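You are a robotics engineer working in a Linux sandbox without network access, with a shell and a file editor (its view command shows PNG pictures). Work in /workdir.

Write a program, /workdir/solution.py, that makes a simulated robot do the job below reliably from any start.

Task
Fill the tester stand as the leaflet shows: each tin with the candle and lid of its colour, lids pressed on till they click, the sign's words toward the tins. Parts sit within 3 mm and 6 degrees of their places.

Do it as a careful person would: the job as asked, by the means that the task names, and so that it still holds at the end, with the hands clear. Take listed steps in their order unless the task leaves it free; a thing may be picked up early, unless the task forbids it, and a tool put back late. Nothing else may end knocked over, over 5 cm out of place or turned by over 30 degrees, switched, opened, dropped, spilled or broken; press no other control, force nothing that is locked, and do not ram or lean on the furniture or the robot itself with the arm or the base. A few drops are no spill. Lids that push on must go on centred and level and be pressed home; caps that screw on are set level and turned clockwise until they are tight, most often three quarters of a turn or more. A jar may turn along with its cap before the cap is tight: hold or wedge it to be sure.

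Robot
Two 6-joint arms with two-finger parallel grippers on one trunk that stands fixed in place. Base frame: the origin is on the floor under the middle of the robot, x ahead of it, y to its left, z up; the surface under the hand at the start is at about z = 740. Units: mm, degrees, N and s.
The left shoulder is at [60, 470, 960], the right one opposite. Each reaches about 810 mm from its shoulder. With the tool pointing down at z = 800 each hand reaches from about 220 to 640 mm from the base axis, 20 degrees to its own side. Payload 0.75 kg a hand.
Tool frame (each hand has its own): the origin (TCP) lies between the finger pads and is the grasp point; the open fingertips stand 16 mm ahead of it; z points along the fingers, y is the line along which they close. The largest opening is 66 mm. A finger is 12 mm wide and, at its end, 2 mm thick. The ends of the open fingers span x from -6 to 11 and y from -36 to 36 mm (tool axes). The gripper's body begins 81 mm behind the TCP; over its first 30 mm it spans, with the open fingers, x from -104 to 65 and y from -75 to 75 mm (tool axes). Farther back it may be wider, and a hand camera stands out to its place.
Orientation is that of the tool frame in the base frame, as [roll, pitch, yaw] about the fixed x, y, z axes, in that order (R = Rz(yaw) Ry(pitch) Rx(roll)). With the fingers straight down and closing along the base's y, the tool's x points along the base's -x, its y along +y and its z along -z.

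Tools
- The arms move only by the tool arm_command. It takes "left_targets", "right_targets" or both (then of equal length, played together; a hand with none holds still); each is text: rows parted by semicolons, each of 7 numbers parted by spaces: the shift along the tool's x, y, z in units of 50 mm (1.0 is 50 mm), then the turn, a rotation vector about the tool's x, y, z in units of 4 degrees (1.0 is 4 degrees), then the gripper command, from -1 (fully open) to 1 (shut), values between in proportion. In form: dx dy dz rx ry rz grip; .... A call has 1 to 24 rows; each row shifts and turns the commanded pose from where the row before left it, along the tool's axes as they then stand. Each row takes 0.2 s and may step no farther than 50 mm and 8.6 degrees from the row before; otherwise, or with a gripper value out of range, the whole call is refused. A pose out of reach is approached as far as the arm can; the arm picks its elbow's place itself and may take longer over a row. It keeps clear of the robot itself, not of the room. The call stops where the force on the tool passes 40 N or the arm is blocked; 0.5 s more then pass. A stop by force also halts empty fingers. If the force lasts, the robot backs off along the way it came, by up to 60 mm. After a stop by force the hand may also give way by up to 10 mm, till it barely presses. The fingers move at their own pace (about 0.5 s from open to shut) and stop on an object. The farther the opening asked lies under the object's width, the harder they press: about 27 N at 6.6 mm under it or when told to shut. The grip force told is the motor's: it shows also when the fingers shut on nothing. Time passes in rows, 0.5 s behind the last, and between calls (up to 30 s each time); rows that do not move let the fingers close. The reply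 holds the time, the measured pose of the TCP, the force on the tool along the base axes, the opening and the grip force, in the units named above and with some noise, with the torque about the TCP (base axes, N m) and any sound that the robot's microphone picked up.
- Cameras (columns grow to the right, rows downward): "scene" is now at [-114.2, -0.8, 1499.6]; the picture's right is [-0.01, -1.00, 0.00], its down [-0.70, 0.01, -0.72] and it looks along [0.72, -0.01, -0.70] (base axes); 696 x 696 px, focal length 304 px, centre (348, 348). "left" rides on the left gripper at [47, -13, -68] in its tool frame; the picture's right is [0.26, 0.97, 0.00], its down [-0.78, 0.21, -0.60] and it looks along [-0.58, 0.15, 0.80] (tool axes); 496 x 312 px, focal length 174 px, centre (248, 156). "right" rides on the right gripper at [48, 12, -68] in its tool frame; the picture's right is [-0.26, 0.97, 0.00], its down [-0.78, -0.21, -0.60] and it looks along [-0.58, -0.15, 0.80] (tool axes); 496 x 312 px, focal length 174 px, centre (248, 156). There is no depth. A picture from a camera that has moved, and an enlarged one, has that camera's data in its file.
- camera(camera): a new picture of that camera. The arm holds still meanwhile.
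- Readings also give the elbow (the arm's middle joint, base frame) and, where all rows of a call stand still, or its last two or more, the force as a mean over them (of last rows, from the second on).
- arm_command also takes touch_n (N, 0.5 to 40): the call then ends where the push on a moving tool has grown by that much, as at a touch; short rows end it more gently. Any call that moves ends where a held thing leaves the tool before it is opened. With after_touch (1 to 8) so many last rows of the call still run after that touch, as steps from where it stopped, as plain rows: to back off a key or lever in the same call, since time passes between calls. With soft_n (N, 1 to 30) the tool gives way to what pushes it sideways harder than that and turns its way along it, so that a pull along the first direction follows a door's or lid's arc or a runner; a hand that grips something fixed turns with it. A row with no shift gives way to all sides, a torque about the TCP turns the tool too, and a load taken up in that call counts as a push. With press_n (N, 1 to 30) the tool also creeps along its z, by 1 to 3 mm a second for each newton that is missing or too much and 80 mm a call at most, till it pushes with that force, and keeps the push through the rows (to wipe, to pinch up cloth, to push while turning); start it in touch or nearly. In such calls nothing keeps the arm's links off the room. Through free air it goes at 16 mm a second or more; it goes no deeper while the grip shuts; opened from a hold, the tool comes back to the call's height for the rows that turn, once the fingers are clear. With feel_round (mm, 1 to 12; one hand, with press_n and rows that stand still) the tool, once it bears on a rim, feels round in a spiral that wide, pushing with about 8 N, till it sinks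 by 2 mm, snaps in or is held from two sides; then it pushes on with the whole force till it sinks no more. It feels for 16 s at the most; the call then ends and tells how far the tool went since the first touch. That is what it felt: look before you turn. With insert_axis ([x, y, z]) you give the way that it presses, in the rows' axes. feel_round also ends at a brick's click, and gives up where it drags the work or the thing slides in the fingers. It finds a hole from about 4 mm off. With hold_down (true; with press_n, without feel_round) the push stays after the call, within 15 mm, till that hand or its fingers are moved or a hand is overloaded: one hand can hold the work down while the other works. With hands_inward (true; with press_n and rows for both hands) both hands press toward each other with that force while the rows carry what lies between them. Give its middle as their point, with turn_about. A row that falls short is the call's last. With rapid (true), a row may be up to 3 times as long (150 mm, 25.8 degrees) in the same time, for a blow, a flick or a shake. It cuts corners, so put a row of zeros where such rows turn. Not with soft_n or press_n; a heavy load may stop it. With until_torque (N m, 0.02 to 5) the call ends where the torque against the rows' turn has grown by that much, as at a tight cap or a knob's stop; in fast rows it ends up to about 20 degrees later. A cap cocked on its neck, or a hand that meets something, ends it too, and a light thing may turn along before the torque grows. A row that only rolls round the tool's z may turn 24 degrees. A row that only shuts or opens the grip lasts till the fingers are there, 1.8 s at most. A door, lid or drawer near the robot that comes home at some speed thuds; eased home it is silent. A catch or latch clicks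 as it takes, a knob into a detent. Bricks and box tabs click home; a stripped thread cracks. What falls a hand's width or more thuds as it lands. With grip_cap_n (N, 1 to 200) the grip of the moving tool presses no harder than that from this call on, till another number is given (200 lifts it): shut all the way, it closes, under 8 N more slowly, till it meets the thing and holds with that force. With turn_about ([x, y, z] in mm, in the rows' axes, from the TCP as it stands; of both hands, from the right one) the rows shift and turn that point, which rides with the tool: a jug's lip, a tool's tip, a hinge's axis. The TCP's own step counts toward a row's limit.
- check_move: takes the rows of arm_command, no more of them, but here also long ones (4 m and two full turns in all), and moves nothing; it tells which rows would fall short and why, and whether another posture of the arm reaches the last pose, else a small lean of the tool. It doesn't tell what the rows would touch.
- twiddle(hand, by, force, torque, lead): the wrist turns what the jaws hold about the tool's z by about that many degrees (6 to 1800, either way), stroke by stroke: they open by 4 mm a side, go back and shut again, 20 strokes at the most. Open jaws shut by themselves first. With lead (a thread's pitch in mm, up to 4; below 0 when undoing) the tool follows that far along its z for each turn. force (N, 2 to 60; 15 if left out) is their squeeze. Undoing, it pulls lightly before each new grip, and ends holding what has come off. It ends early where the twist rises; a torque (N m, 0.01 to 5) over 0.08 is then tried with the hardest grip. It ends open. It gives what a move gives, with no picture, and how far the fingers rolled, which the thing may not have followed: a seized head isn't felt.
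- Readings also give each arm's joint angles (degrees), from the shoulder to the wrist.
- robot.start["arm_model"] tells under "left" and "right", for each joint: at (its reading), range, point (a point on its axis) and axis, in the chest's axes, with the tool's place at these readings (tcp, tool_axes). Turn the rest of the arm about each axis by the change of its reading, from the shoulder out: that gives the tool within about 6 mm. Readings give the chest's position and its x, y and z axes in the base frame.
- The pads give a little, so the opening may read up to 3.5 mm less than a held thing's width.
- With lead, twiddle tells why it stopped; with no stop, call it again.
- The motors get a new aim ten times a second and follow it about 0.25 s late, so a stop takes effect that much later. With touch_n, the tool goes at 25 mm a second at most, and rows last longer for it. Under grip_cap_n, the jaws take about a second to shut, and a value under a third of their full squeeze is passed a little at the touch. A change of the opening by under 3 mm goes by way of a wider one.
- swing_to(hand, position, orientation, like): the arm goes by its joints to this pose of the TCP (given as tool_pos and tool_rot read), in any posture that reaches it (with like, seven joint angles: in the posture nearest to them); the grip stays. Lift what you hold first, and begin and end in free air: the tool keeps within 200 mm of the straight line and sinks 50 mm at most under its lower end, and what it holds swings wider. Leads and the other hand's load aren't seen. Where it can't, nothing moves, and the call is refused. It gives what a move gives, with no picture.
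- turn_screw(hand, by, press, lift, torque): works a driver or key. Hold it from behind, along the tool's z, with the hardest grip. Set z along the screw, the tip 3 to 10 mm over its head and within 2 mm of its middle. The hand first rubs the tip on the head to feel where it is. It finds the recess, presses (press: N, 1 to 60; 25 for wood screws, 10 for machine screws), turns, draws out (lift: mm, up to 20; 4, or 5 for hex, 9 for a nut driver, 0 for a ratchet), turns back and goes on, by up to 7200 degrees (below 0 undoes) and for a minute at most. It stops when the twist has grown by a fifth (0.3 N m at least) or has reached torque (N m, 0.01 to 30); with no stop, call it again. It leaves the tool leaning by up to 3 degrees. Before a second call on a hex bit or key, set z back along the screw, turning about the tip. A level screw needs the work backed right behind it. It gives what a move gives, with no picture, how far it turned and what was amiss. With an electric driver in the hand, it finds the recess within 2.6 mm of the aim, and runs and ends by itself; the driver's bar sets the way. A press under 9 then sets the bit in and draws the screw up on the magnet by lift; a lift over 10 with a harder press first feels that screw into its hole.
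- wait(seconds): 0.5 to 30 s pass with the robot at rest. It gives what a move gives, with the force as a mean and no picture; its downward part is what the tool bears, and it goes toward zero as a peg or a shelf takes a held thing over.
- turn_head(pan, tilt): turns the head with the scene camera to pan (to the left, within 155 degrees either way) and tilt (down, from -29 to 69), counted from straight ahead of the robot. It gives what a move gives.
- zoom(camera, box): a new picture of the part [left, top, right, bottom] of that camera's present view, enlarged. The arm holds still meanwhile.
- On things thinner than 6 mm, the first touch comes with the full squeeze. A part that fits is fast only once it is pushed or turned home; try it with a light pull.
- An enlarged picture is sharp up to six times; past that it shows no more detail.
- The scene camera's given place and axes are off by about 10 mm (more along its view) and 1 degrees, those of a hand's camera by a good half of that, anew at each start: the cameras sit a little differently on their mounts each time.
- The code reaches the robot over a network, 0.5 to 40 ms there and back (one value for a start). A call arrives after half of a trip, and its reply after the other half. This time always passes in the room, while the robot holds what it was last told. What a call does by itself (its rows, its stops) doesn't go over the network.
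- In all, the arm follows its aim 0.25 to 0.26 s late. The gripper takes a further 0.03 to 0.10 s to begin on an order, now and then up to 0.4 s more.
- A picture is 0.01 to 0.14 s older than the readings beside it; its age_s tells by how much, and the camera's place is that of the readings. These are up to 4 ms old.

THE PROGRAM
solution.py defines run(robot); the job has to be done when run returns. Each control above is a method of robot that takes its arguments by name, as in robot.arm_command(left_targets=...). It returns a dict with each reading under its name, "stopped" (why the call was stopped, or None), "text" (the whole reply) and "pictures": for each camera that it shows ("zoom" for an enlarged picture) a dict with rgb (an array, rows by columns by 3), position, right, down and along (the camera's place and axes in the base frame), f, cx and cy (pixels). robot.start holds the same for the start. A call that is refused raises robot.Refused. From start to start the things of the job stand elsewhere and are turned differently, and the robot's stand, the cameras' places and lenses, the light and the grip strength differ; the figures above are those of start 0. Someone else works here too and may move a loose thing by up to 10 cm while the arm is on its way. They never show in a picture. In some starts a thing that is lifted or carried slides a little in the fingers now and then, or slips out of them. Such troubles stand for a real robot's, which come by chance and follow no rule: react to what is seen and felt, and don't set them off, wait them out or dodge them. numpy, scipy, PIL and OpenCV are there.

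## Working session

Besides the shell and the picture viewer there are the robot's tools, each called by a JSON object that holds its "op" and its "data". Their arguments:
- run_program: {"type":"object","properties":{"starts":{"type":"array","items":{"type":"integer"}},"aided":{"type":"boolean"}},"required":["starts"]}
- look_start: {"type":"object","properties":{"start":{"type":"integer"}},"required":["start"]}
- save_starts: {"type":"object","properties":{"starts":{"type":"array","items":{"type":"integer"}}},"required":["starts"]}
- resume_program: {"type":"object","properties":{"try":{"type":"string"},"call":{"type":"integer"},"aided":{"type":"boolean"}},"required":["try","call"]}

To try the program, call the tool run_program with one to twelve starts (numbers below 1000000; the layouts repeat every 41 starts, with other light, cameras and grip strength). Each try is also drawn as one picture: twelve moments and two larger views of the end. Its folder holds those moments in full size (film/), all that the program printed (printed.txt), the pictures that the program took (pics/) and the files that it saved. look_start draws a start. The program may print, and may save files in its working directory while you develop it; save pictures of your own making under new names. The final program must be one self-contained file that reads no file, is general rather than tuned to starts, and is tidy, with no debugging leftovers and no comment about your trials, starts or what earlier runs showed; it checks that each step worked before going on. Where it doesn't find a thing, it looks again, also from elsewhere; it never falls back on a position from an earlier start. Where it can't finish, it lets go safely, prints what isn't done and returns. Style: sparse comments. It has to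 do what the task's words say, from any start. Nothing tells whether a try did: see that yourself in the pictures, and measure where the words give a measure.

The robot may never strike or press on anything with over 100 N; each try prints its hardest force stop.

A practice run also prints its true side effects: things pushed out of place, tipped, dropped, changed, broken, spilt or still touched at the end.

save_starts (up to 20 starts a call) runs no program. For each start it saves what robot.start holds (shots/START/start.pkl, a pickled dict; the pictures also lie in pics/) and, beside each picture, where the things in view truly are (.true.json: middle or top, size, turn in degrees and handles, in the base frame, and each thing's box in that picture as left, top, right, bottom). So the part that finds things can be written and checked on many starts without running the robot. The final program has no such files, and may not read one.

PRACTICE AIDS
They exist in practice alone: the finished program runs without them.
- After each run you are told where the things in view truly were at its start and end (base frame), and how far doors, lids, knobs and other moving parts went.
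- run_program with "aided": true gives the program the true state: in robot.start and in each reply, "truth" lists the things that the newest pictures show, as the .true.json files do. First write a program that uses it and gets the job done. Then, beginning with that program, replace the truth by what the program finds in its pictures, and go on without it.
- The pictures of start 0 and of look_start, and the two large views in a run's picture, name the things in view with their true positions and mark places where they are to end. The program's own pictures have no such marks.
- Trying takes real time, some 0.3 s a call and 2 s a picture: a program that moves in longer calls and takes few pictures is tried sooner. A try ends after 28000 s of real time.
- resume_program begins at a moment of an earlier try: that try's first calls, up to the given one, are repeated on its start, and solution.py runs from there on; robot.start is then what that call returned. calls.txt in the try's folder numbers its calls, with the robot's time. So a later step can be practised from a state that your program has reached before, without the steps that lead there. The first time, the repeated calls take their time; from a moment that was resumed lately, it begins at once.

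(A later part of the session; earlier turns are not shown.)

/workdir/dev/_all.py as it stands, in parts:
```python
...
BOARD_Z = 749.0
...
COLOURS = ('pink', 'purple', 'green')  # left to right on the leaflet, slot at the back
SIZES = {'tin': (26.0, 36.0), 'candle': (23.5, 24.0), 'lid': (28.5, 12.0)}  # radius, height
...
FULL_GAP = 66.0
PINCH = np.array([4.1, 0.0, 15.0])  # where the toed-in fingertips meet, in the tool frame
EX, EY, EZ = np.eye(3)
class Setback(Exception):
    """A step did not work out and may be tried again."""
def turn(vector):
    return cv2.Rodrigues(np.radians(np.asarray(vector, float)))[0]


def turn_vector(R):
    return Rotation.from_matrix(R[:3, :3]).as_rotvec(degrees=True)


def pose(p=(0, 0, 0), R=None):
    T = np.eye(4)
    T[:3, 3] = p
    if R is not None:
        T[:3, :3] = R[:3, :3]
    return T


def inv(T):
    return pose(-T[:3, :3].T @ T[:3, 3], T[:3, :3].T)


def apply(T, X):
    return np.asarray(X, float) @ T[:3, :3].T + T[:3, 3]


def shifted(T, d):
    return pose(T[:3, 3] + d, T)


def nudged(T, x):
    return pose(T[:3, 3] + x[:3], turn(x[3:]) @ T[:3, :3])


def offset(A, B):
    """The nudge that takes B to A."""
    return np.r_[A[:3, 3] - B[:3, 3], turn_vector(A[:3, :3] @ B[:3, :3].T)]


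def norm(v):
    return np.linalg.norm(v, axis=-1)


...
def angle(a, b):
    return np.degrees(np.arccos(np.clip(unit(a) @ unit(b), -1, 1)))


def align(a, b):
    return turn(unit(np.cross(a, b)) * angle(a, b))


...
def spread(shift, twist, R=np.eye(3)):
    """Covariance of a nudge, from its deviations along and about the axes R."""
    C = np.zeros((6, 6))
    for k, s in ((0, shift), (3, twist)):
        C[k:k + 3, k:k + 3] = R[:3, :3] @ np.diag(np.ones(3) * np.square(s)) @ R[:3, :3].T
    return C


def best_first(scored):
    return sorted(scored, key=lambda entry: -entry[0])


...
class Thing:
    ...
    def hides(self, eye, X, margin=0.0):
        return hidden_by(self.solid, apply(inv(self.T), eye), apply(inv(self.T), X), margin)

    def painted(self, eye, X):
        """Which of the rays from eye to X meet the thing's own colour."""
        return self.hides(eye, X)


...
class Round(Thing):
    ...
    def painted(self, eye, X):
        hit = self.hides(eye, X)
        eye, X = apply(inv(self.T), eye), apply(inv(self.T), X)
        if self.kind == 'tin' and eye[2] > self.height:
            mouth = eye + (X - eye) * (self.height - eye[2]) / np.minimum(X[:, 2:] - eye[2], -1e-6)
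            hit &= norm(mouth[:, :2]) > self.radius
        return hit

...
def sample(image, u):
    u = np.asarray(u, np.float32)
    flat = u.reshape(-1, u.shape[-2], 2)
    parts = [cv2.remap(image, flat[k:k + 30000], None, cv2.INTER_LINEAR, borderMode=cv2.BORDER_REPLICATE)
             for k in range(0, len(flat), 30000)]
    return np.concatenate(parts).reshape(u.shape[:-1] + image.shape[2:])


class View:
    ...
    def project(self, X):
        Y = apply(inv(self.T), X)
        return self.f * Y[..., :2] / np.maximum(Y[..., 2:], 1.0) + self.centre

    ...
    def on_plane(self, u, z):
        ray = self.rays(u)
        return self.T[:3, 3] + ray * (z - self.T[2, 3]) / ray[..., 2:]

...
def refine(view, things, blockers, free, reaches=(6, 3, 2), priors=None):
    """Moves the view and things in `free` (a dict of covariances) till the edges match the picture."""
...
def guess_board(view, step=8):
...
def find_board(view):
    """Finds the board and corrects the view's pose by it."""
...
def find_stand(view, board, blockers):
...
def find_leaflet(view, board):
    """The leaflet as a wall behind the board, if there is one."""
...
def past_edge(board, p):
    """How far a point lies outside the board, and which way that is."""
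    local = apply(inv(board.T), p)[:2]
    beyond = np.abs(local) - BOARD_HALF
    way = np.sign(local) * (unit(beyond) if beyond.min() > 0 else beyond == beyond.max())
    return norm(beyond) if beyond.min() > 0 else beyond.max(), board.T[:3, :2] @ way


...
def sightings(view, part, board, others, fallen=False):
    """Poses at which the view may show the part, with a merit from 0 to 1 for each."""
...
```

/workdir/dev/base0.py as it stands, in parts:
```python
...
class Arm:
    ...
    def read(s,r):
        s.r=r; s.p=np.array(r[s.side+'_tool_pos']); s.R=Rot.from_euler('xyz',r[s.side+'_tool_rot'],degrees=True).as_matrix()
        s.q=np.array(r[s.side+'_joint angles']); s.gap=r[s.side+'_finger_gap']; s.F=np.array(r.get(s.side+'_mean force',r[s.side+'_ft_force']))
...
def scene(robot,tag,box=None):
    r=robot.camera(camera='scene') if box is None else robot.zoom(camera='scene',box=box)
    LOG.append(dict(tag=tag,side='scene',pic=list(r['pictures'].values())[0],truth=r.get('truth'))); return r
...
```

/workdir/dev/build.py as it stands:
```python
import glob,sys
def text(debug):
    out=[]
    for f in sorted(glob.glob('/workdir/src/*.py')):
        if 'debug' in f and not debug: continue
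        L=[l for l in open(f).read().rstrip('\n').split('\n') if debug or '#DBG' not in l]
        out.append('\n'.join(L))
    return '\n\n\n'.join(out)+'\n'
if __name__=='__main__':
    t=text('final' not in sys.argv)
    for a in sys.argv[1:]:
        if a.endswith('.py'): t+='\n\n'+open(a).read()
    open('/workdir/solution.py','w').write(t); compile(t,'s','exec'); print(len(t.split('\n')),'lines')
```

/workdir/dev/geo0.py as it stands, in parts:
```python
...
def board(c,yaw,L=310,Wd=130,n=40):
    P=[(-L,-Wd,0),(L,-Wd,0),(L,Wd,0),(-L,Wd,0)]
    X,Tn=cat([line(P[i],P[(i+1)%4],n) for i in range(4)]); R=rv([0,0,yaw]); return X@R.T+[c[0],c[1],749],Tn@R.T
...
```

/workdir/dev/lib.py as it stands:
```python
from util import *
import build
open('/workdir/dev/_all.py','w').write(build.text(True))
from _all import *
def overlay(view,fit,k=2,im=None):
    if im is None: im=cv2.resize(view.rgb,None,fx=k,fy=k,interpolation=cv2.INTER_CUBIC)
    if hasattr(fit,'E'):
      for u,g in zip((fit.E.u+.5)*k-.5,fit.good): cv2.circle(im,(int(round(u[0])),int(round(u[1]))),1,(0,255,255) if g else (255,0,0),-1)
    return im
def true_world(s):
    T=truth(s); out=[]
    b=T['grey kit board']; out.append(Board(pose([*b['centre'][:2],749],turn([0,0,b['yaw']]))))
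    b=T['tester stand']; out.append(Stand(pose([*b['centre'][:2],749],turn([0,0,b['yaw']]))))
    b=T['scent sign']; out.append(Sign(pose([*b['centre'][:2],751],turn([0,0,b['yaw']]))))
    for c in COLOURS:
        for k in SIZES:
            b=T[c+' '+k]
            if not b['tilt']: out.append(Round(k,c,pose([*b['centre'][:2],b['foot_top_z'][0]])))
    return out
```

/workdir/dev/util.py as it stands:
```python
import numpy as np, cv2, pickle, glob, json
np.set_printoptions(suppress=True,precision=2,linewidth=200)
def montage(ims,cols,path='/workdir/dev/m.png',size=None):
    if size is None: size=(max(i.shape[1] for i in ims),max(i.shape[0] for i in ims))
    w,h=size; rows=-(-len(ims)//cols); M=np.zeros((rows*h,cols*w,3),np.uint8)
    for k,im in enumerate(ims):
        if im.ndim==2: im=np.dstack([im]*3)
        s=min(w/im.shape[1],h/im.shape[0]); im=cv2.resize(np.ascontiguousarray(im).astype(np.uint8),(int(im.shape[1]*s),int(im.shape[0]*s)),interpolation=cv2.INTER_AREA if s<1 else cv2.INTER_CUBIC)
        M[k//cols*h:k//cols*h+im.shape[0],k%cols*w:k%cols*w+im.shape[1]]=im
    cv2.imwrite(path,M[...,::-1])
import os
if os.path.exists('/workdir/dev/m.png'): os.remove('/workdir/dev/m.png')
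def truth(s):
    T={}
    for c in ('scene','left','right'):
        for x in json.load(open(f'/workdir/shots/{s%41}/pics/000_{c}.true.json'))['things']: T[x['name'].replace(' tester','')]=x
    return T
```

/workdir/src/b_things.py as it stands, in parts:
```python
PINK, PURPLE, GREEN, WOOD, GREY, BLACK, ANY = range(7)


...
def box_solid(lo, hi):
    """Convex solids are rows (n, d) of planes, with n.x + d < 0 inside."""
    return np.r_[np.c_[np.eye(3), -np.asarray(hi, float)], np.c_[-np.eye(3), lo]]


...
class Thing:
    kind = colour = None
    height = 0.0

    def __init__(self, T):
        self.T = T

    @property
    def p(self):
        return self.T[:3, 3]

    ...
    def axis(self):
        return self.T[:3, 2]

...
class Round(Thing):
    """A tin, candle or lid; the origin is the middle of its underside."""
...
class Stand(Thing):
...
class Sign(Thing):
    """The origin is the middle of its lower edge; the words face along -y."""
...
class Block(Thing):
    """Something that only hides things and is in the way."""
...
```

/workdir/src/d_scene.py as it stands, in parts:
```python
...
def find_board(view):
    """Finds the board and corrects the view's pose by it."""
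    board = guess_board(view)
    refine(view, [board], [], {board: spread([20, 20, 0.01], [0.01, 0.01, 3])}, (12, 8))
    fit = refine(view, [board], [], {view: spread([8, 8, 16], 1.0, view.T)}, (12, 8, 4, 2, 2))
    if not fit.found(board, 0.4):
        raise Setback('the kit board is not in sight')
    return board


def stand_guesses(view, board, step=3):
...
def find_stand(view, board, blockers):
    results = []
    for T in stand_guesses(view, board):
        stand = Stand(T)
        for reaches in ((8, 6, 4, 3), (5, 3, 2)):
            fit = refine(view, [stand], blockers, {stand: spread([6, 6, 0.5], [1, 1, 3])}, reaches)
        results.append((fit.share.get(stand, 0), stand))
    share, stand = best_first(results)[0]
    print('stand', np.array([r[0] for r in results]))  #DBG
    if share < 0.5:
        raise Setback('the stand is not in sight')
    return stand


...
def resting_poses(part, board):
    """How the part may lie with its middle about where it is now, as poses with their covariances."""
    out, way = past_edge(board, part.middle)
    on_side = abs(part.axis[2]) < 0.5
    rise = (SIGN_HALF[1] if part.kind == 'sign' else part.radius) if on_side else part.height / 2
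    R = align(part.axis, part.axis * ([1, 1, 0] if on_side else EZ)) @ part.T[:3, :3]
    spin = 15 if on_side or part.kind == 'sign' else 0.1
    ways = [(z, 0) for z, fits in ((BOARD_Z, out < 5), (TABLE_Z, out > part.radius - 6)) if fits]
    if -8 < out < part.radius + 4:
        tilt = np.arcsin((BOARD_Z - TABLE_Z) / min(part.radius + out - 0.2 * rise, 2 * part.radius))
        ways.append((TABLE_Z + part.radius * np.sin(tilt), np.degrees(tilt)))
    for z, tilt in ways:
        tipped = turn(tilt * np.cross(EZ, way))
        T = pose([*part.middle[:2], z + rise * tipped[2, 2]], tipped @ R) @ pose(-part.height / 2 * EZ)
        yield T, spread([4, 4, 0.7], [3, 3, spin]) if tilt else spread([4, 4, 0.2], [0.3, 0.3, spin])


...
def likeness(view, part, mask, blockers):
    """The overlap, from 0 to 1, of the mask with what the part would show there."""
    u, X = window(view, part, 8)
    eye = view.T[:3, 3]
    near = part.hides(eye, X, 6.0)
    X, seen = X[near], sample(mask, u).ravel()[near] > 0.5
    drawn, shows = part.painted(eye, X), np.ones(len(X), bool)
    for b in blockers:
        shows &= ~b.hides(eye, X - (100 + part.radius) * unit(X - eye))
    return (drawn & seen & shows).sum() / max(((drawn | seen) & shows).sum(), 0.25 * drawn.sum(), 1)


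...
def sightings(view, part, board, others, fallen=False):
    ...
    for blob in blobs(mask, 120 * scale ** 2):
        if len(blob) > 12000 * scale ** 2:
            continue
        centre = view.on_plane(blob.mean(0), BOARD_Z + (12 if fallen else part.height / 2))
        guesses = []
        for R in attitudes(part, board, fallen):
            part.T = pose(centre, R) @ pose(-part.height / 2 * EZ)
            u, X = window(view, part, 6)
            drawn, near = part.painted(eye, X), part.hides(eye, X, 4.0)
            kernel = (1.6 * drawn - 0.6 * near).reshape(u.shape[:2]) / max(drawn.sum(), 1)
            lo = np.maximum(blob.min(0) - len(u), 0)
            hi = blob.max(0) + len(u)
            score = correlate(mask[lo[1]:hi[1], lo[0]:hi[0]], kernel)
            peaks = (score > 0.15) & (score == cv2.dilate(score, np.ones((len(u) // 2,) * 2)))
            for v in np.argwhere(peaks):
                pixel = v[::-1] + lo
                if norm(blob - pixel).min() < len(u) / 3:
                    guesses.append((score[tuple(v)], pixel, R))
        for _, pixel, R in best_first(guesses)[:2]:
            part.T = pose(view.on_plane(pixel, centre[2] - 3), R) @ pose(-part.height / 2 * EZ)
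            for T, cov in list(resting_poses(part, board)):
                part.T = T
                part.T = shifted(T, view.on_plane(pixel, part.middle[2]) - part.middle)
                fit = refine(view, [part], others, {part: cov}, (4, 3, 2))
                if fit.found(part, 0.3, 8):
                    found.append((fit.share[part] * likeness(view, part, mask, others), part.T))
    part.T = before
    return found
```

View /workdir/dev/m.png

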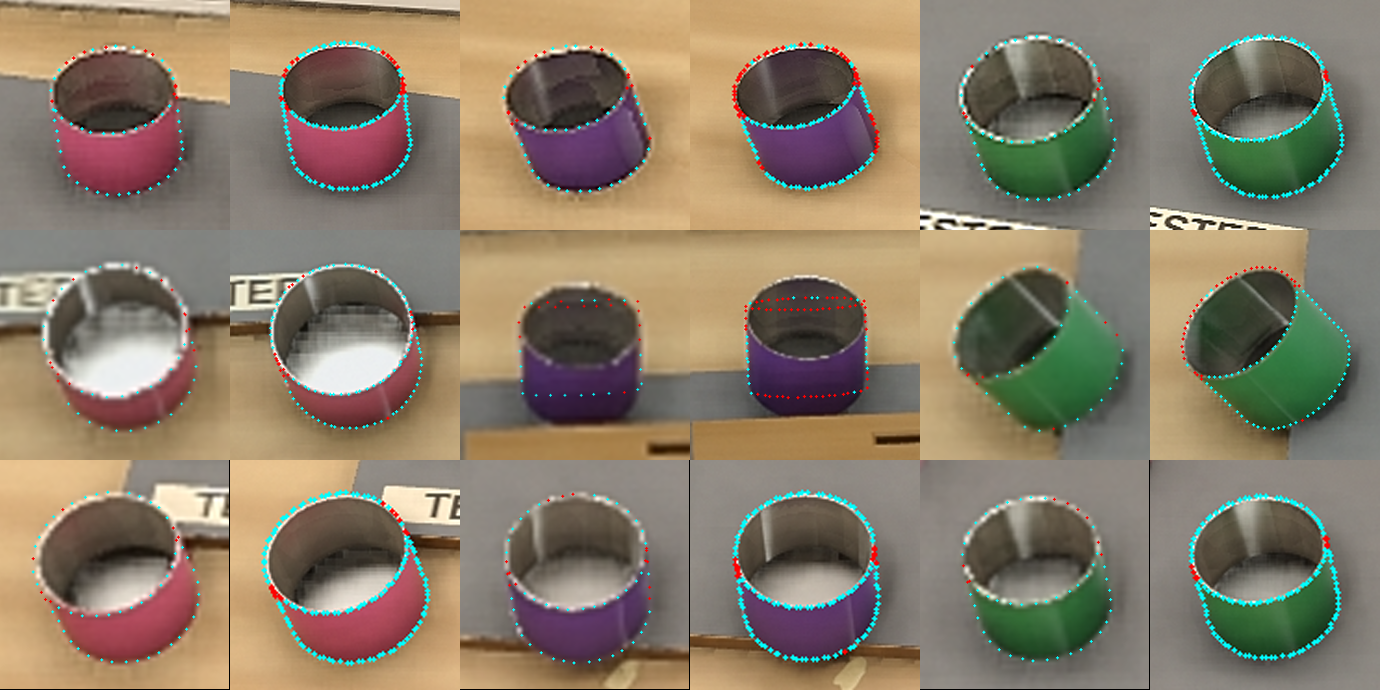

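```bash
cd /workdir; python3 - <<'E'
p='src/b_things.py'; t=open(p).read()
t=t.replace("""    kind = colour = None
""","""    kind = colour = state = None
""",1)
t=t.replace("PINK, PURPLE, GREEN, WOOD, GREY, BLACK, ANY = range(7)","PINK, PURPLE, GREEN, WOOD, GREY, BLACK, ANY = range(7)\nLOST, LOOSE, HELD, SEATED = 'lost', 'loose', 'held', 'seated'")
open(p,'w').write(t)
E
cat > src/e_kit.py <<'E'
class Kit:
    """What is known of the things on the table, and the scene camera that watches them."""

    def __init__(self, robot):
        self.robot = robot
        self.wide = View(robot.camera(camera='scene')['pictures']['scene'])
        view = self.zoom(guess_board(self.wide).p, 600)
        self.board = find_board(view)
        self.fixtures = find_leaflet(view, self.board)
        self.stand = find_stand(view, self.board, [])
        self.rounds = {(k, c): Round(k, c, pose()) for k in SIZES for c in COLOURS}
        self.sign = Sign(pose())
        self.parts = [*self.rounds.values(), self.sign]
        for part in self.parts:
            part.state = LOST
        self.holder = None
        self.find_lost(view, [])
        things = self.landmarks()
        for reaches in ((4, 3), (3, 2, 2)):
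            free = {t: self.play(t, 3.0) for t in things[1:]}
            refine(view, things, self.obstacles(), {view: spread([6, 6, 8], 0.6, view.T), **free}, reaches)
        self.wide.T = view.T

    def zoom(self, point, half):
        u = self.wide.project(point)
        n = int(min(half * self.wide.f / norm(point - self.wide.T[:3, 3]), self.wide.size.min() / 2))
        left, top = np.clip(u - n, 0, self.wide.size - 2 * n).astype(int).tolist()
        view = View(self.robot.zoom(camera='scene', box=[left, top, left + 2 * n, top + 2 * n])['pictures']['zoom'])
        view.T = self.wide.T
        return view

    def having(self, *states):
        return [part for part in self.parts if part.state in states]

    def landmarks(self):
        return [self.board, self.stand] + self.having(LOOSE) + [p for p in self.having(SEATED) if p.kind != 'candle']

    def obstacles(self, but=()):
        return [t for t in self.landmarks() + self.fixtures if t not in but]

    def play(self, thing, shift):
        """How far a resting thing may be from its known pose."""
        spin = 0.1 if isinstance(thing, Round) and thing.axis[2] > 0.7 else shift * (1.0 if thing is self.sign else 0.4)
        if angle(thing.axis, EZ) > 2.5 or (thing is self.stand and self.overhang() > 15):
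            return spread([shift, shift, 0.8], [2.5, 2.5, spin])
        return spread([shift, shift, 0.1], [0.2, 0.2, spin])

    def overhang(self):
        corners = apply(self.stand.T, list(itertools.product(*zip(*Stand.corners))))
        return max(past_edge(self.board, p)[0] for p in corners)

    def move_stand(self, T):
        for part in self.having(SEATED):
            part.T = T @ inv(self.stand.T) @ part.T
        self.stand.T = T

    def find_lost(self, view, screens):
        for fallen in (False, True):
            others = self.obstacles([self.board, self.holder]) + screens
            found = [(merit, part, T) for part in self.having(LOST)
                     for merit, T in sightings(view, part, self.board, others, fallen)]
            for merit, part, T in best_first(found):
                middle = apply(T, part.height / 2 * EZ)
                taken = any(norm(middle - p.middle) < 25 for p in self.having(LOOSE) if p.colour == part.colour)
                if part.state == LOST and merit > 0.25 and not taken:
                    part.T, part.state = T, LOOSE
                    part.merit = merit  #DBG
                    if part is self.sign:
                        self.read_sign(view)

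    def read_sign(self, view):
        """Settles which face of the sign has the words; upright, it stands in its holder."""
        sign = self.sign
        if sign.axis[2] > 0.9 and not self.holder:
            sign.T = shifted(sign.T, view.on_plane(view.project(sign.middle), sign.middle[2] + 2) - sign.middle)
            self.holder = Block(sign.T, box_solid([-36, -12, -2], [36, 12, 14]))
            self.fixtures.append(self.holder)
        face = [(x, 0, z) for x in range(-24, 25) for z in range(18, 66)]
        shade = sample(view.value, view.project(apply(sign.T, face)))
        words = (shade > np.percentile(shade, 25) + 25).mean()
        sign.words = words  #DBG
        if (words > 0.04) != (apply(inv(sign.T), view.T[:3, 3])[1] < 0):
            sign.T = sign.T @ pose(R=turn(180 * EZ))
E
cat > dev/t10.py <<'E'
from lib import *
import time,sys
class Fake:
    def __init__(s,P): s.P=P
    def camera(s,**k): return {'pictures':{'scene':s.P[0]}}
    def zoom(s,**k): return {'pictures':{'zoom':s.P[1]}}
if __name__=='__main__':
  ims=[]
  for s in (11,16,23,7,13,28):
    P=pickle.load(open(f'../runs/008_start{s}/scene.pkl','rb')); t0=time.time()
    K=Kit(Fake(P)); TR=truth(s); W=true_world(s); G=W[0].T@inv(K.board.T)
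    print(s,'cam',offset(K.wide.T,View(P[0]).T),'stand',offset(G@K.stand.T,W[1].T),'sign',offset(G@K.sign.T,W[2].T),K.sign.words.round(2),round(time.time()-t0,1))
    for p in K.rounds.values():
        if p.state==LOST: print('  LOST',p.name); continue
        e=apply(G,p.middle+(p.kind=='candle')*3*p.axis)-TR[p.name]['centre']
        if norm(e)>2: print('  ',p.name,p.merit.round(2),e.round(1),round(angle(p.axis,EZ)),TR[p.name]['tilt'])
    v=View(P[1]); v.T=K.wide.T; A=K.landmarks(); fit=refine(v,A,A,{v:spread(.01,.001)},(2,)); ims.append(overlay(v,fit,2)[440:1040,100:1300])
  montage([ims[1],ims[5]],1)
E
cd dev; python3 t10.py
```

```text
stand [0.99 0.99 0.99 0.99 0.71]
11 cam [-24.07 -12.47   0.32   0.4   -1.29   0.2 ] stand [-0.1   0.08 -0.48 -0.13 -0.93 -0.29] sign [ 0.04 -0.05 -0.01 -0.   -0.01  0.75] 0.36 2.0
   pink candle 0.9 [ 1.4  1.5 -0.6] 12 12
stand [0.96 0.76 0.76 0.96 0.76]
16 cam [ 1.98 17.63 -2.84 -0.78 -0.01 -0.54] stand [ 0.18 -1.08  0.09 -0.06 -0.27 -0.19] sign [-0.54 -0.18 -0.    0.02 -0.03  0.2 ] 0.34 2.3
   pink tin 0.65 [ 3.7 -0.5  0. ] 0 0
   purple tin 0.58 [ 4.8  0.  -0. ] 0 0
   green tin 0.78 [ 3.   0.7 -0. ] 0 0
   pink candle 0.81 [ 2.9  1.5 -0.1] 34 26
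   purple candle 0.93 [2.  0.3 0. ] 0 0
stand [0.89 0.89 0.82 0.82 0.81]
23 cam [-0.61  0.04 10.58  0.    0.36 -0.11] stand [-0.24  0.92 -0.6  -0.61 -6.7   0.18] sign [-1.98  0.81 -0.01  0.02 -0.03  0.92] 0.47 2.1
   pink tin 0.65 [ 2.1 -0.1  0. ] 0 0
   purple tin 0.72 [2.8 0.3 0. ] 0 0
   green tin 0.66 [2.6 0.8 0. ] 0 0
   pink candle 0.87 [0.7 1.9 0. ] 0 0
   purple candle 0.75 [ 1.2  1.8 -0.6] 16 16
stand [0.99 0.99 0.99 0.99 0.65]
7 cam [13.25  1.63  8.37 -0.06  1.   -0.09] stand [ 0.46  0.45  0.09 -0.06 -0.16  0.07] sign [-0.25  0.49 -0.01  0.02 -0.03  1.2 ] 0.37 2.0
   purple candle 0.76 [ 2.3  0.2 -0. ] 0 0
stand [0.98 0.98 0.98 0.98 0.98]
13 cam [-9.77  4.11 12.51  0.07 -0.06  0.07] stand [ 0.26 -0.03  0.26  0.   -0.3   0.55] sign [-0.07  0.15 -0.02  0.06 -0.06  1.64] 0.4 2.1
   pink tin 0.67 [-1.3  0.1  4.6] 3 0
stand [0.95 0.71 0.95 0.71 0.94]
28 cam [-15.4   37.44   6.96  -1.3   -0.52  -0.81] stand [ 0.39  0.47  0.29  0.16 -0.37  0.11] sign [-0.51 -0.03 -0.02  0.04 -0.06  2.4 ] 0.43 2.2
   purple tin 0.49 [ 3.1  0.6 -0. ] 0 0
   green tin 0.51 [-9.1 -5.6  7.6] 105 21
```

View /workdir/dev/m.png

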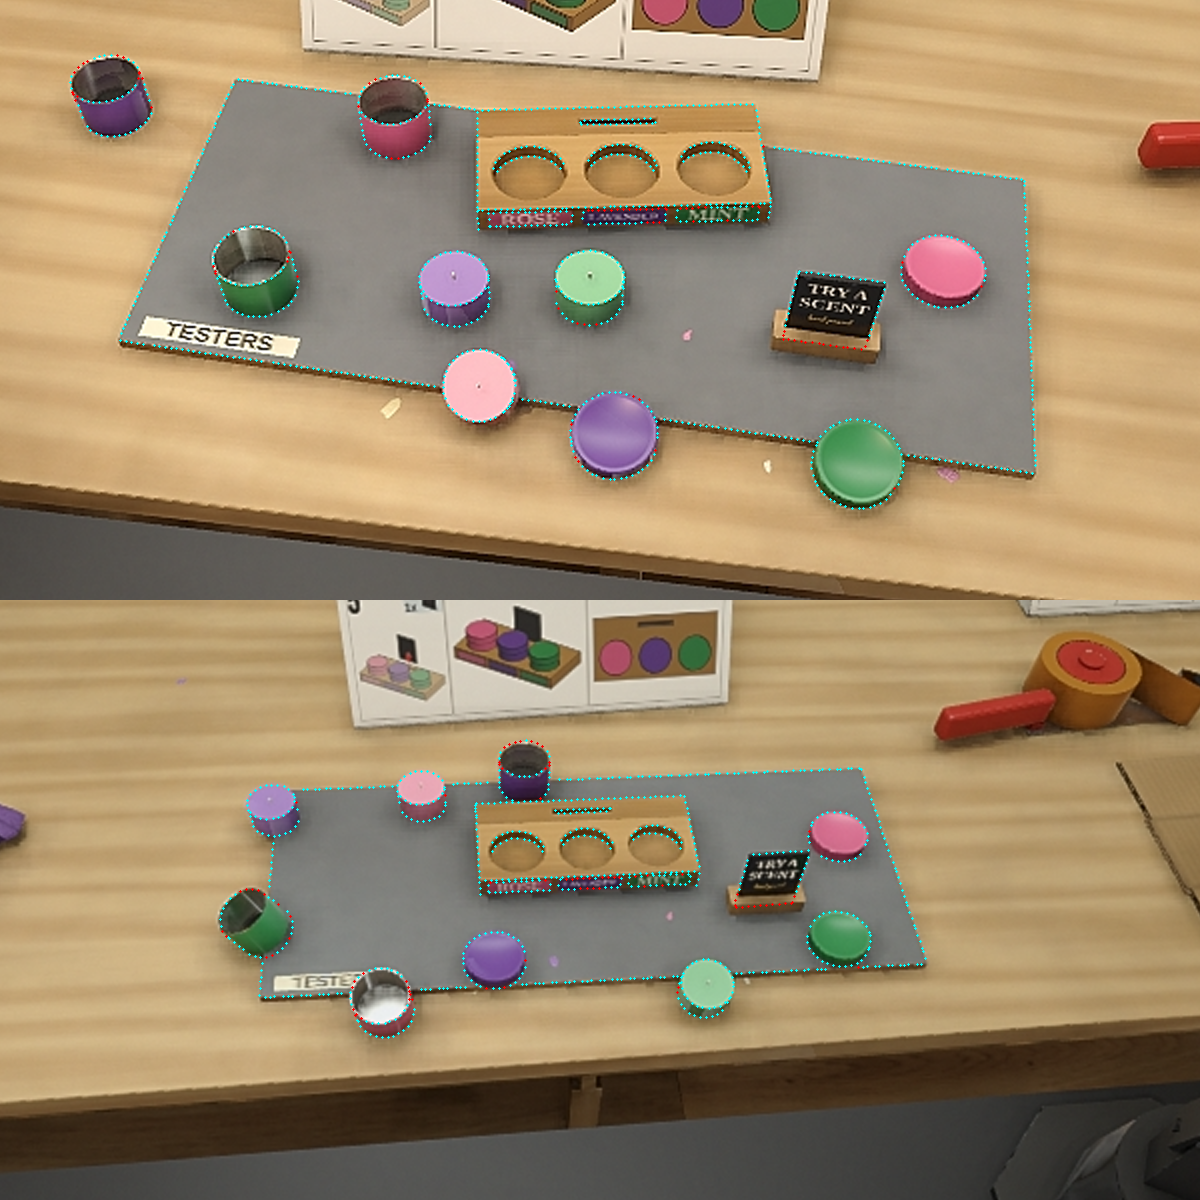

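```bash
cd /workdir; python3 - <<'E'
p='src/d_scene.py'; t=open(p).read()
t=t.replace('''            drawn, near = part.painted(eye, X), part.hides(eye, X, 4.0)
            kernel = (1.6 * drawn - 0.6 * near).reshape(u.shape[:2]) / max(drawn.sum(), 1)
''','''            drawn = part.painted(eye, X)
            kernel = 0.9 * drawn + 0.7 * part.hides(eye, X) - 0.6 * part.hides(eye, X, 4.0)
            kernel = kernel.reshape(u.shape[:2]) / max(drawn.sum(), 1)
''')
t=t.replace('''    drawn, shows = part.painted(eye, X), np.ones(len(X), bool)
''','''    drawn = part.painted(eye, X)
    shows = drawn | ~part.hides(eye, X)
''')
t=t.replace("    print('stand', np.array([r[0] for r in results]))  #DBG\n","")
open(p,'w').write(t)
E
cd dev; python3 t10.py | grep -v "0 0$" | cut -c1-100; python3 - <<'E'
import pickle
d=pickle.load(open('/workdir/shots/3/start.pkl','rb')); print(d.keys()); print(d['arm_model']['left'])
E
```

```text
11 cam [-24.07 -12.54   0.32   0.4   -1.29   0.21] stand [-0.1   0.07 -0.47 -0.13 -0.93 -0.29] sign 
   pink candle 0.9 [ 1.4  1.5 -0.6] 12 12
16 cam [ 1.99 17.65 -2.82 -0.78 -0.01 -0.54] stand [ 0.18 -1.08  0.09 -0.06 -0.28 -0.19] sign [-0.52
   pink candle 0.81 [ 2.9  1.6 -0.1] 34 26
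23 cam [-0.56  0.27 10.67 -0.01  0.37 -0.11] stand [-0.25  0.96 -0.58 -0.61 -6.71  0.18] sign [-2.02
   purple candle 0.75 [ 1.2  1.9 -0.6] 16 16
7 cam [13.24  1.64  8.35 -0.06  1.   -0.09] stand [ 0.45  0.45  0.09 -0.06 -0.16  0.07] sign [-0.26 
13 cam [-9.78  4.11 12.51  0.07 -0.06  0.07] stand [ 0.26 -0.02  0.26  0.01 -0.31  0.56] sign [-0.06
   pink tin 0.72 [-1.3  0.1  4.6] 3 0
28 cam [-15.45  37.02   7.18  -1.28  -0.52  -0.79] stand [ 0.42  0.48  0.29  0.16 -0.36  0.11] sign 
dict_keys(['stopped', 'text', 'clock', 'left_tool_pos', 'left_tool_rot', 'left_ft_force', 'left_moment', 'left_finger_gap', 'left_grasp_force', 'left_joint angles', 'left_elbow', 'right_tool_pos', 'right_tool_rot', 'right_ft_force', 'right_moment', 'right_finger_gap', 'right_grasp_force', 'right_joint angles', 'right_elbow', 'chest position', 'chest axes', 'head pan, tilt', 'pictures', 'arm_model'])
{'at': [42.06, 13.33, 0.0, 80.66, 0.1, 86.68, 41.98], 'range': [[-175.0, 175.0], [-104.0, 70.0], [0.0, 0.0], [2.0, 178.0], [-175.0, 175.0], [-105.0, 126.0], [-175.0, 175.0]], 'point': [[60.0, 470.0, -48.0], [60.0, 470.0, 0.0], [60.0, 470.0, 0.0], [154.4, 384.8, 278.2], [302.5, 251.2, 264.3], [376.6, 184.3, 257.3], [375.5, 185.0, 152.6]], 'axis': [[0.0, 0.0, -1.0], [0.6699, 0.7424, 0.0], [0.0, 0.0, 0.0], [0.6699, 0.7424, 0.0], [-0.7406, 0.6683, 0.0696], [0.6699, 0.7425, -0.0017], [0.0098, -0.0066, 0.9999]], 'slides': [False, False, False, False, False, False, False], 'tcp': [374.7, 185.7, 57.6], 'tool_axes': [[-1.0, 0.0005, 0.009], [0.0005, 1.0, 0.0066], [-0.009, 0.0066, -0.9999]]}
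```

```bash
cd /workdir; python3 - <<'E'
p='src/d_scene.py'; t=open(p).read()
t=t.replace('''    board = guess_board(view)
''','''    board, given = guess_board(view), view.T
''')
t=t.replace('''        raise Setback('the kit board is not in sight')
    return board''','''        raise Setback('the kit board is not in sight')
    back = nudged(view.T, offset(given, view.T) * [1, 1, 0, 0, 0, 1]) @ inv(view.T)
    board.T, view.T = back @ board.T, back @ view.T
    return board''')
t=t.replace('''                    found.append((fit.share[part] * likeness(view, part, mask, others), part.T))''','''                    rests = np.exp(-(angle(part.axis, T[:3, 2]) / 15) ** 2)
                    found.append((rests * fit.share[part] * likeness(view, part, mask, others), part.T))''')
t=t.replace("spread([4, 4, 0.2], [0.3, 0.3, spin])","spread([4, 4, 0.005], [0.005, 0.005, spin])")
open(p,'w').write(t)
p='src/e_kit.py'; t=open(p).read()
t=t.replace("spread([shift, shift, 0.1], [0.2, 0.2, spin])","spread([shift, shift, 0.005], [0.005, 0.005, spin])")
t=t.replace('''        self.rounds = {''','''        if self.overhang() < 15:
            self.stand.T = pose([*self.stand.p[:2], BOARD_Z], align(self.stand.axis, EZ) @ self.stand.T[:3, :3])
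        self.rounds = {''')
t=t.replace('''        if angle(thing.axis, EZ) > 2.5 or''','''        if thing.state == SEATED:
            return spread([min(shift, 0.5)] * 2 + [0.1], [0.3, 0.3, spin])
        if angle(thing.axis, EZ) > 0.5 or''')
open(p,'w').write(t)
E
cat > src/f_arm.py <<'E'
UPPER_ARM = np.array([59.55, 0.0, 300.0])
FOREARM, WRIST = 300.0, 199.74
CHAIN = ((EZ, 0 * EX), (EY, UPPER_ARM), (EY, FOREARM * EX), (EX, 0 * EX), (EY, 0 * EX), (EX, WRIST * EX))
FLANGE = np.array([[0.0, 0, 1], [0, 1, 0], [-1, 0, 0]])
JOINT_RANGE = np.array([[-120, -40, -52, -150, 14, -165], [120, 67, 70, 150, 122, 165]])
ROW_SHIFT, ROW_TURN, MOST_ROWS = 50.0, 4.0, 24


def leaning(heading, lean):
    """The tool pointing down, its tip leaning out toward the heading."""
    return turn(heading * EZ) @ turn(-lean * EY) @ np.diag([-1.0, 1, -1])


def forward(joints):
    """The tool's pose from the shoulder, and its nudge per degree of each joint."""
    p, R, pivots, axes = np.zeros(3), np.eye(3), [], []
    for a, (axis, link) in zip(joints, CHAIN):
        pivots.append(p)
        axes.append(R @ axis)
        R = R @ turn(a * axis)
        p = p + R @ link
    return pose(p, R @ FLANGE), np.c_[np.radians(np.cross(axes, p - pivots)), axes].T


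def inverse(T):
    x, y, z = T[:3, 3] - WRIST * T[:3, 2]
    upper, span, rise = norm(UPPER_ARM), norm([x, y, z]), np.arctan2(z, np.hypot(x, y))
    near, far = (np.arccos(min(1.0, (a * a + span * span - b * b) / (2 * a * span)))
                 for a, b in ((upper, FOREARM), (FOREARM, upper)))
    waist, shoulder, droop = np.degrees([np.arctan2(y, x), np.arccos(UPPER_ARM[0] / upper) - rise - near, far - rise])
    W = turn(-droop * EY) @ turn(-waist * EZ) @ T[:3, :3] @ FLANGE.T
    wrist = np.arctan2(W[1, 0], -W[2, 0]), np.arccos(np.clip(W[0, 0], -1, 1)), np.arctan2(W[0, 1], W[0, 2])
    return np.array([waist, shoulder, droop - shoulder, *np.degrees(wrist)])


def between(A, B, shift, twist):
    """Poses on the straight way from A to B, in steps no longer than shift and twist."""
    x = offset(B, A)
    n = max(1, int(np.ceil(max(norm(x[:3]) / shift, norm(x[3:]) / twist))))
    return [nudged(A, x * (k + 1) / n) for k in range(n)]


class Arm:
    """Moves a tool to true poses, allowing for errors in the readings and for sticky joints."""

    def __init__(self, robot, side):
        self.robot, self.side = robot, side
        self.shoulder = np.add(robot.start['chest position'], robot.start['arm_model'][side]['point'][1])
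        self.errors = np.zeros(15)  # of the joints, the shoulder's place and the tool's seat
        self.doubt = np.diag(np.square([1.5, 1, 1.3, 2.5, 2.5, 4, 12, 12, 3, 1, 1, 1, 0.4, 0.4, 0.4]))
        self.lags = np.array([[-0.2, -2.0, -0.2, -0.3, -0.3, -0.3], [0.2, -0.4, 0.2, 0.3, 0.3, 0.3]])
        self.opening = FULL_GAP
        self.joints = None
        self.read(robot.start)
        self.command = self.joints

    def read(self, reply):
        R = Rotation.from_euler('xyz', reply[f'{self.side}_tool_rot'], degrees=True).as_matrix()
        self.reading = pose(reply[f'{self.side}_tool_pos'], R)
        joints = inverse(shifted(self.reading, -self.shoulder))
        if self.joints is not None:
            self.doubt[9:, 9:] += spread(0.3, 0.08) * min(norm(joints - self.joints) / 30, 1)
        self.joints, self.reply = joints, reply
        self.gap = reply[f'{self.side}_finger_gap']
        self.force = np.array(reply.get(f'{self.side}_mean force', reply[f'{self.side}_ft_force']))

    def seat(self):
        return nudged(pose(), self.errors[9:])

    def pose_at(self, joints):
        return shifted(forward(joints + self.errors[:6])[0], self.shoulder + self.errors[6:9]) @ self.seat()

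    def joints_for(self, T):
        return inverse(shifted(T @ inv(self.seat()), -self.shoulder - self.errors[6:9])) - self.errors[:6]

    @property
    def tool(self):
        return self.pose_at(self.joints)

    def sensitivity(self):
        T, J = forward(self.joints + self.errors[:6])
        return np.c_[J, np.eye(6, 3), np.kron(np.eye(2), T[:3, :3])]

    def learn(self, T, cov):
        """Takes in that the tool was seen at T."""
        H = self.sensitivity()
        gain = self.doubt @ H.T @ np.linalg.inv(H @ self.doubt @ H.T + cov)
        before = self.errors
        for _ in range(2):
            self.errors = before + gain @ (offset(T, self.tool) + H @ (self.errors - before))
        self.doubt = self.doubt - gain @ H @ self.doubt

    def strain(self, T):
        """How awkward a pose is; infinite if it is out of reach."""
        joints = self.joints_for(T)
        room = np.minimum(joints - JOINT_RANGE[0], JOINT_RANGE[1] - joints)
        if room.min() < 0:
            return np.inf
        tight = np.maximum(1 - room / [10, 5, 20, 30, 20, 30], 0)
        return tight ** 2 @ [1, 1, 5, 1, 2, 1] + (joints[3] / 90) ** 2 + (joints[5] / 150) ** 2

    def heading(self, p):
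        x, y, _ = p - self.shoulder
        return np.degrees(np.arctan2(y, x))

    def send(self, rows, **options):
        grip = 1 - 2 * self.opening / FULL_GAP
        text = '; '.join(' '.join(f'{v:.5f}' for v in (*x[:3] / ROW_SHIFT, *x[3:] / ROW_TURN, grip)) for x in rows)
        self.read(self.robot.arm_command(**{f'{self.side}_targets': text}, **options))
        trace_call(self, rows)  #DBG

    def drive(self, commands):
        """Plays joint commands. If the robot stops short, its command is no longer known."""
        poses = [forward(self.command)[0]]
        for joints in commands:
            poses += between(poses[-1], forward(joints)[0], 48, 8.4)
        steps = [inv(A) @ B for A, B in zip(poses, poses[1:])]
        rows = [np.r_[D[:3, 3], turn_vector(D)] for D in steps]
        for k in range(0, len(rows), MOST_ROWS):
            self.send(rows[k:k + MOST_ROWS])
            if self.reply['stopped']:
                self.command = self.joints + self.lags.mean(0)
                raise Setback(f'the {self.side} arm stopped: {self.reply["stopped"]}')
        self.command = commands[-1]

    def follow(self, path):
        """Goes through true poses. Each joint is commanded ahead by the lag it last showed that way."""
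        at, commands, way = self.joints, [self.command], np.full(6, -1)
        for T in path:
            goal = self.joints_for(T)
            moves = np.abs(goal - at) > [0.02, 0.03, 0.03, 0.12, 0.08, 0.3]
            way, at = np.where(moves, goal > at, way), np.where(moves, goal, at)
            commands.append(np.where(moves, goal + self.lags[way, range(6)], commands[-1]))
        self.drive(commands[1:])
        for k in np.flatnonzero(way >= 0):
            self.lags[way[k], k] = self.command[k] - self.joints[k]
        trace_follow(self, path[-1], way)  #DBG

    def line(self, T, step=20.0):
        self.follow(between(self.tool, T, step, 6))

    def grip(self, opening, **options):
        self.opening = min(opening, FULL_GAP)
        self.send([np.zeros(6)] * 3, **options)

    def swing(self, T):
        """Goes to a pose as read, which also makes the command known."""
        orientation = Rotation.from_matrix(T[:3, :3]).as_euler('xyz', degrees=True)
        self.read(self.robot.swing_to(hand=self.side, position=T[:3, 3].tolist(), orientation=orientation.tolist()))
        self.command = inverse(shifted(T, -self.shoulder))
E
cat > src/y_debug.py <<'E'
import pickle, time, os, sys
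np.set_printoptions(suppress=True, precision=2, linewidth=220)
_OUT = []
_CALLS = [0]
_T0 = time.time()


def note(*a):
    if not _OUT:
        _OUT.append(open('out.txt', 'w'))
    print(f'[{_CALLS[0]}]', *a, file=_OUT[0], flush=True)


class Counted:
    def __init__(self, robot):
        self.robot, self.start, self.Refused = robot, robot.start, robot.Refused

    def __getattr__(self, name):
        def call(**k):
            _CALLS[0] += 1
            return getattr(self.robot, name)(**k)
        return call


def trace_call(arm, rows):
    r = arm.reply
    extra = {k: v for k, v in r.items() if v and not k.startswith(('left', 'right', 'chest', 'head', 'clock', 'text', 'pictures', 'truth'))}
    if extra:
        note('  !!', extra)


def trace_follow(arm, T, way):
    note('     mv', arm.side[0], apply(arm.tool, PINCH).round(1), 'err', offset(arm.tool, T).round(1), 'F', arm.force.round(), 'gap', arm.gap,
         ''.join('-+.'[w] for w in way), 'lag', (arm.command - arm.joints), 'q', arm.joints.round())


def trace_picture(view, fits, tag, **data):
    k = 2 if view.size[0] < 600 else 1
    im = cv2.resize(view.rgb, None, fx=k, fy=k, interpolation=cv2.INTER_CUBIC)
    for fit in fits:
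        if hasattr(fit, 'E'):
            for u, g in zip((fit.E.u + .5) * k - .5, fit.good):
                cv2.circle(im, (int(round(u[0])), int(round(u[1]))), 1, (0, 255, 255) if g else (255, 0, 0), -1)
    cv2.imwrite(f'v{_CALLS[0]:04d}_{tag}.jpg', im[..., ::-1], [cv2.IMWRITE_JPEG_QUALITY, 88])
E
cat > dev/p_arm.py <<'E'
def run(robot):
    robot=Counted(robot)
    a=Arm(robot,'right')
    a.swing(pose([400,-300,950],leaning(20,10)))
    for r,lean in ((500,15),(660,32)):
        T=pose(a.shoulder*[1,1,0]+turn(35*EZ)@[r,0,880],leaning(35,lean)); rad=turn(35*EZ)
        note('goto',r); a.line(T,30); a.line(T); a.line(T)
        for d in ([0,0,-10],[0,0,-10],[2,0,-3],[-2,0,-3],[-2,0,0],[0,2,0],[0,-2,0],[2,0,0],[0,0,-15],[0,0,15],[0,0,30],[0,0,-30]):
            T=shifted(T,rad@d); note('step',d); a.line(T,5); a.line(T)
E
cd dev; python3 build.py p_arm.py; python3 - <<'E'
from lib import *
for k in range(3):
    a=np.random.uniform(*JOINT_RANGE); print(abs(inverse(forward(a)[0])-a).max())
E
```

```text
1025 lines
2.4868995751603507e-14
2.4868995751603507e-14
8.526512829121202e-14
```

{"op": "run_program", "data": {"starts": [5], "aided": true}}

```text
start 5: the program ran to its end; ended at 50 s after 55 calls; force stops 0; side effects: none; picture: runs/009_start5/film.png
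truly, at the start (base frame, mm): tester stand middle [490.0, -20.0, 761.0], turned -90.0 degrees; pink tester tin middle [585.0, 229.0, 767.0], turned 81.0 degrees; pink tester candle middle [499.0, 193.0, 764.0], turned 52.0 degrees; purple tester tin middle [371.0, 163.0, 767.0], turned 121.0 degrees; purple tester candle middle [663.0, 367.0, 755.0], turned 90.0 degrees; green tester tin middle [389.0, -22.0, 767.0], turned 149.0 degrees; green tester candle middle [510.0, -183.0, 764.0], turned 162.0 degrees; scent sign middle [415.0, -188.0, 786.0], turned -90.0 degrees; pink tester lid middle [296.0, -60.0, 746.0], turned -90.0 degrees; purple tester lid middle [586.0, -142.0, 755.0], turned 81.0 degrees; green tester lid middle [613.0, -319.0, 751.0], turned -152.0 degrees; grey kit board middle [465.0, -20.0, 752.0], turned -90.0 degrees
truly, at the end (base frame, mm): tester stand middle [490.0, -20.0, 761.0], turned -90.0 degrees; pink tester tin middle [585.0, 229.0, 767.0], turned 81.0 degrees; pink tester candle middle [499.0, 193.0, 764.0], turned 52.0 degrees; purple tester tin middle [371.0, 163.0, 767.0], turned 121.0 degrees; purple tester candle middle [663.0, 367.0, 755.0], turned 90.0 degrees; green tester tin middle [389.0, -22.0, 767.0], turned 149.0 degrees; green tester candle middle [510.0, -183.0, 764.0], turned 162.0 degrees; scent sign middle [415.0, -188.0, 786.0], turned -90.0 degrees; pink tester lid middle [296.0, -60.0, 746.0], turned -90.0 degrees; purple tester lid middle [586.0, -142.0, 755.0], turned 81.0 degrees; green tester lid middle [613.0, -319.0, 751.0], turned -152.0 degrees; grey kit board middle [465.0, -20.0, 752.0], turned -90.0 degrees; tester stand leaflet middle [762.0, 35.0, 873.0], turned -92.0 degrees
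```

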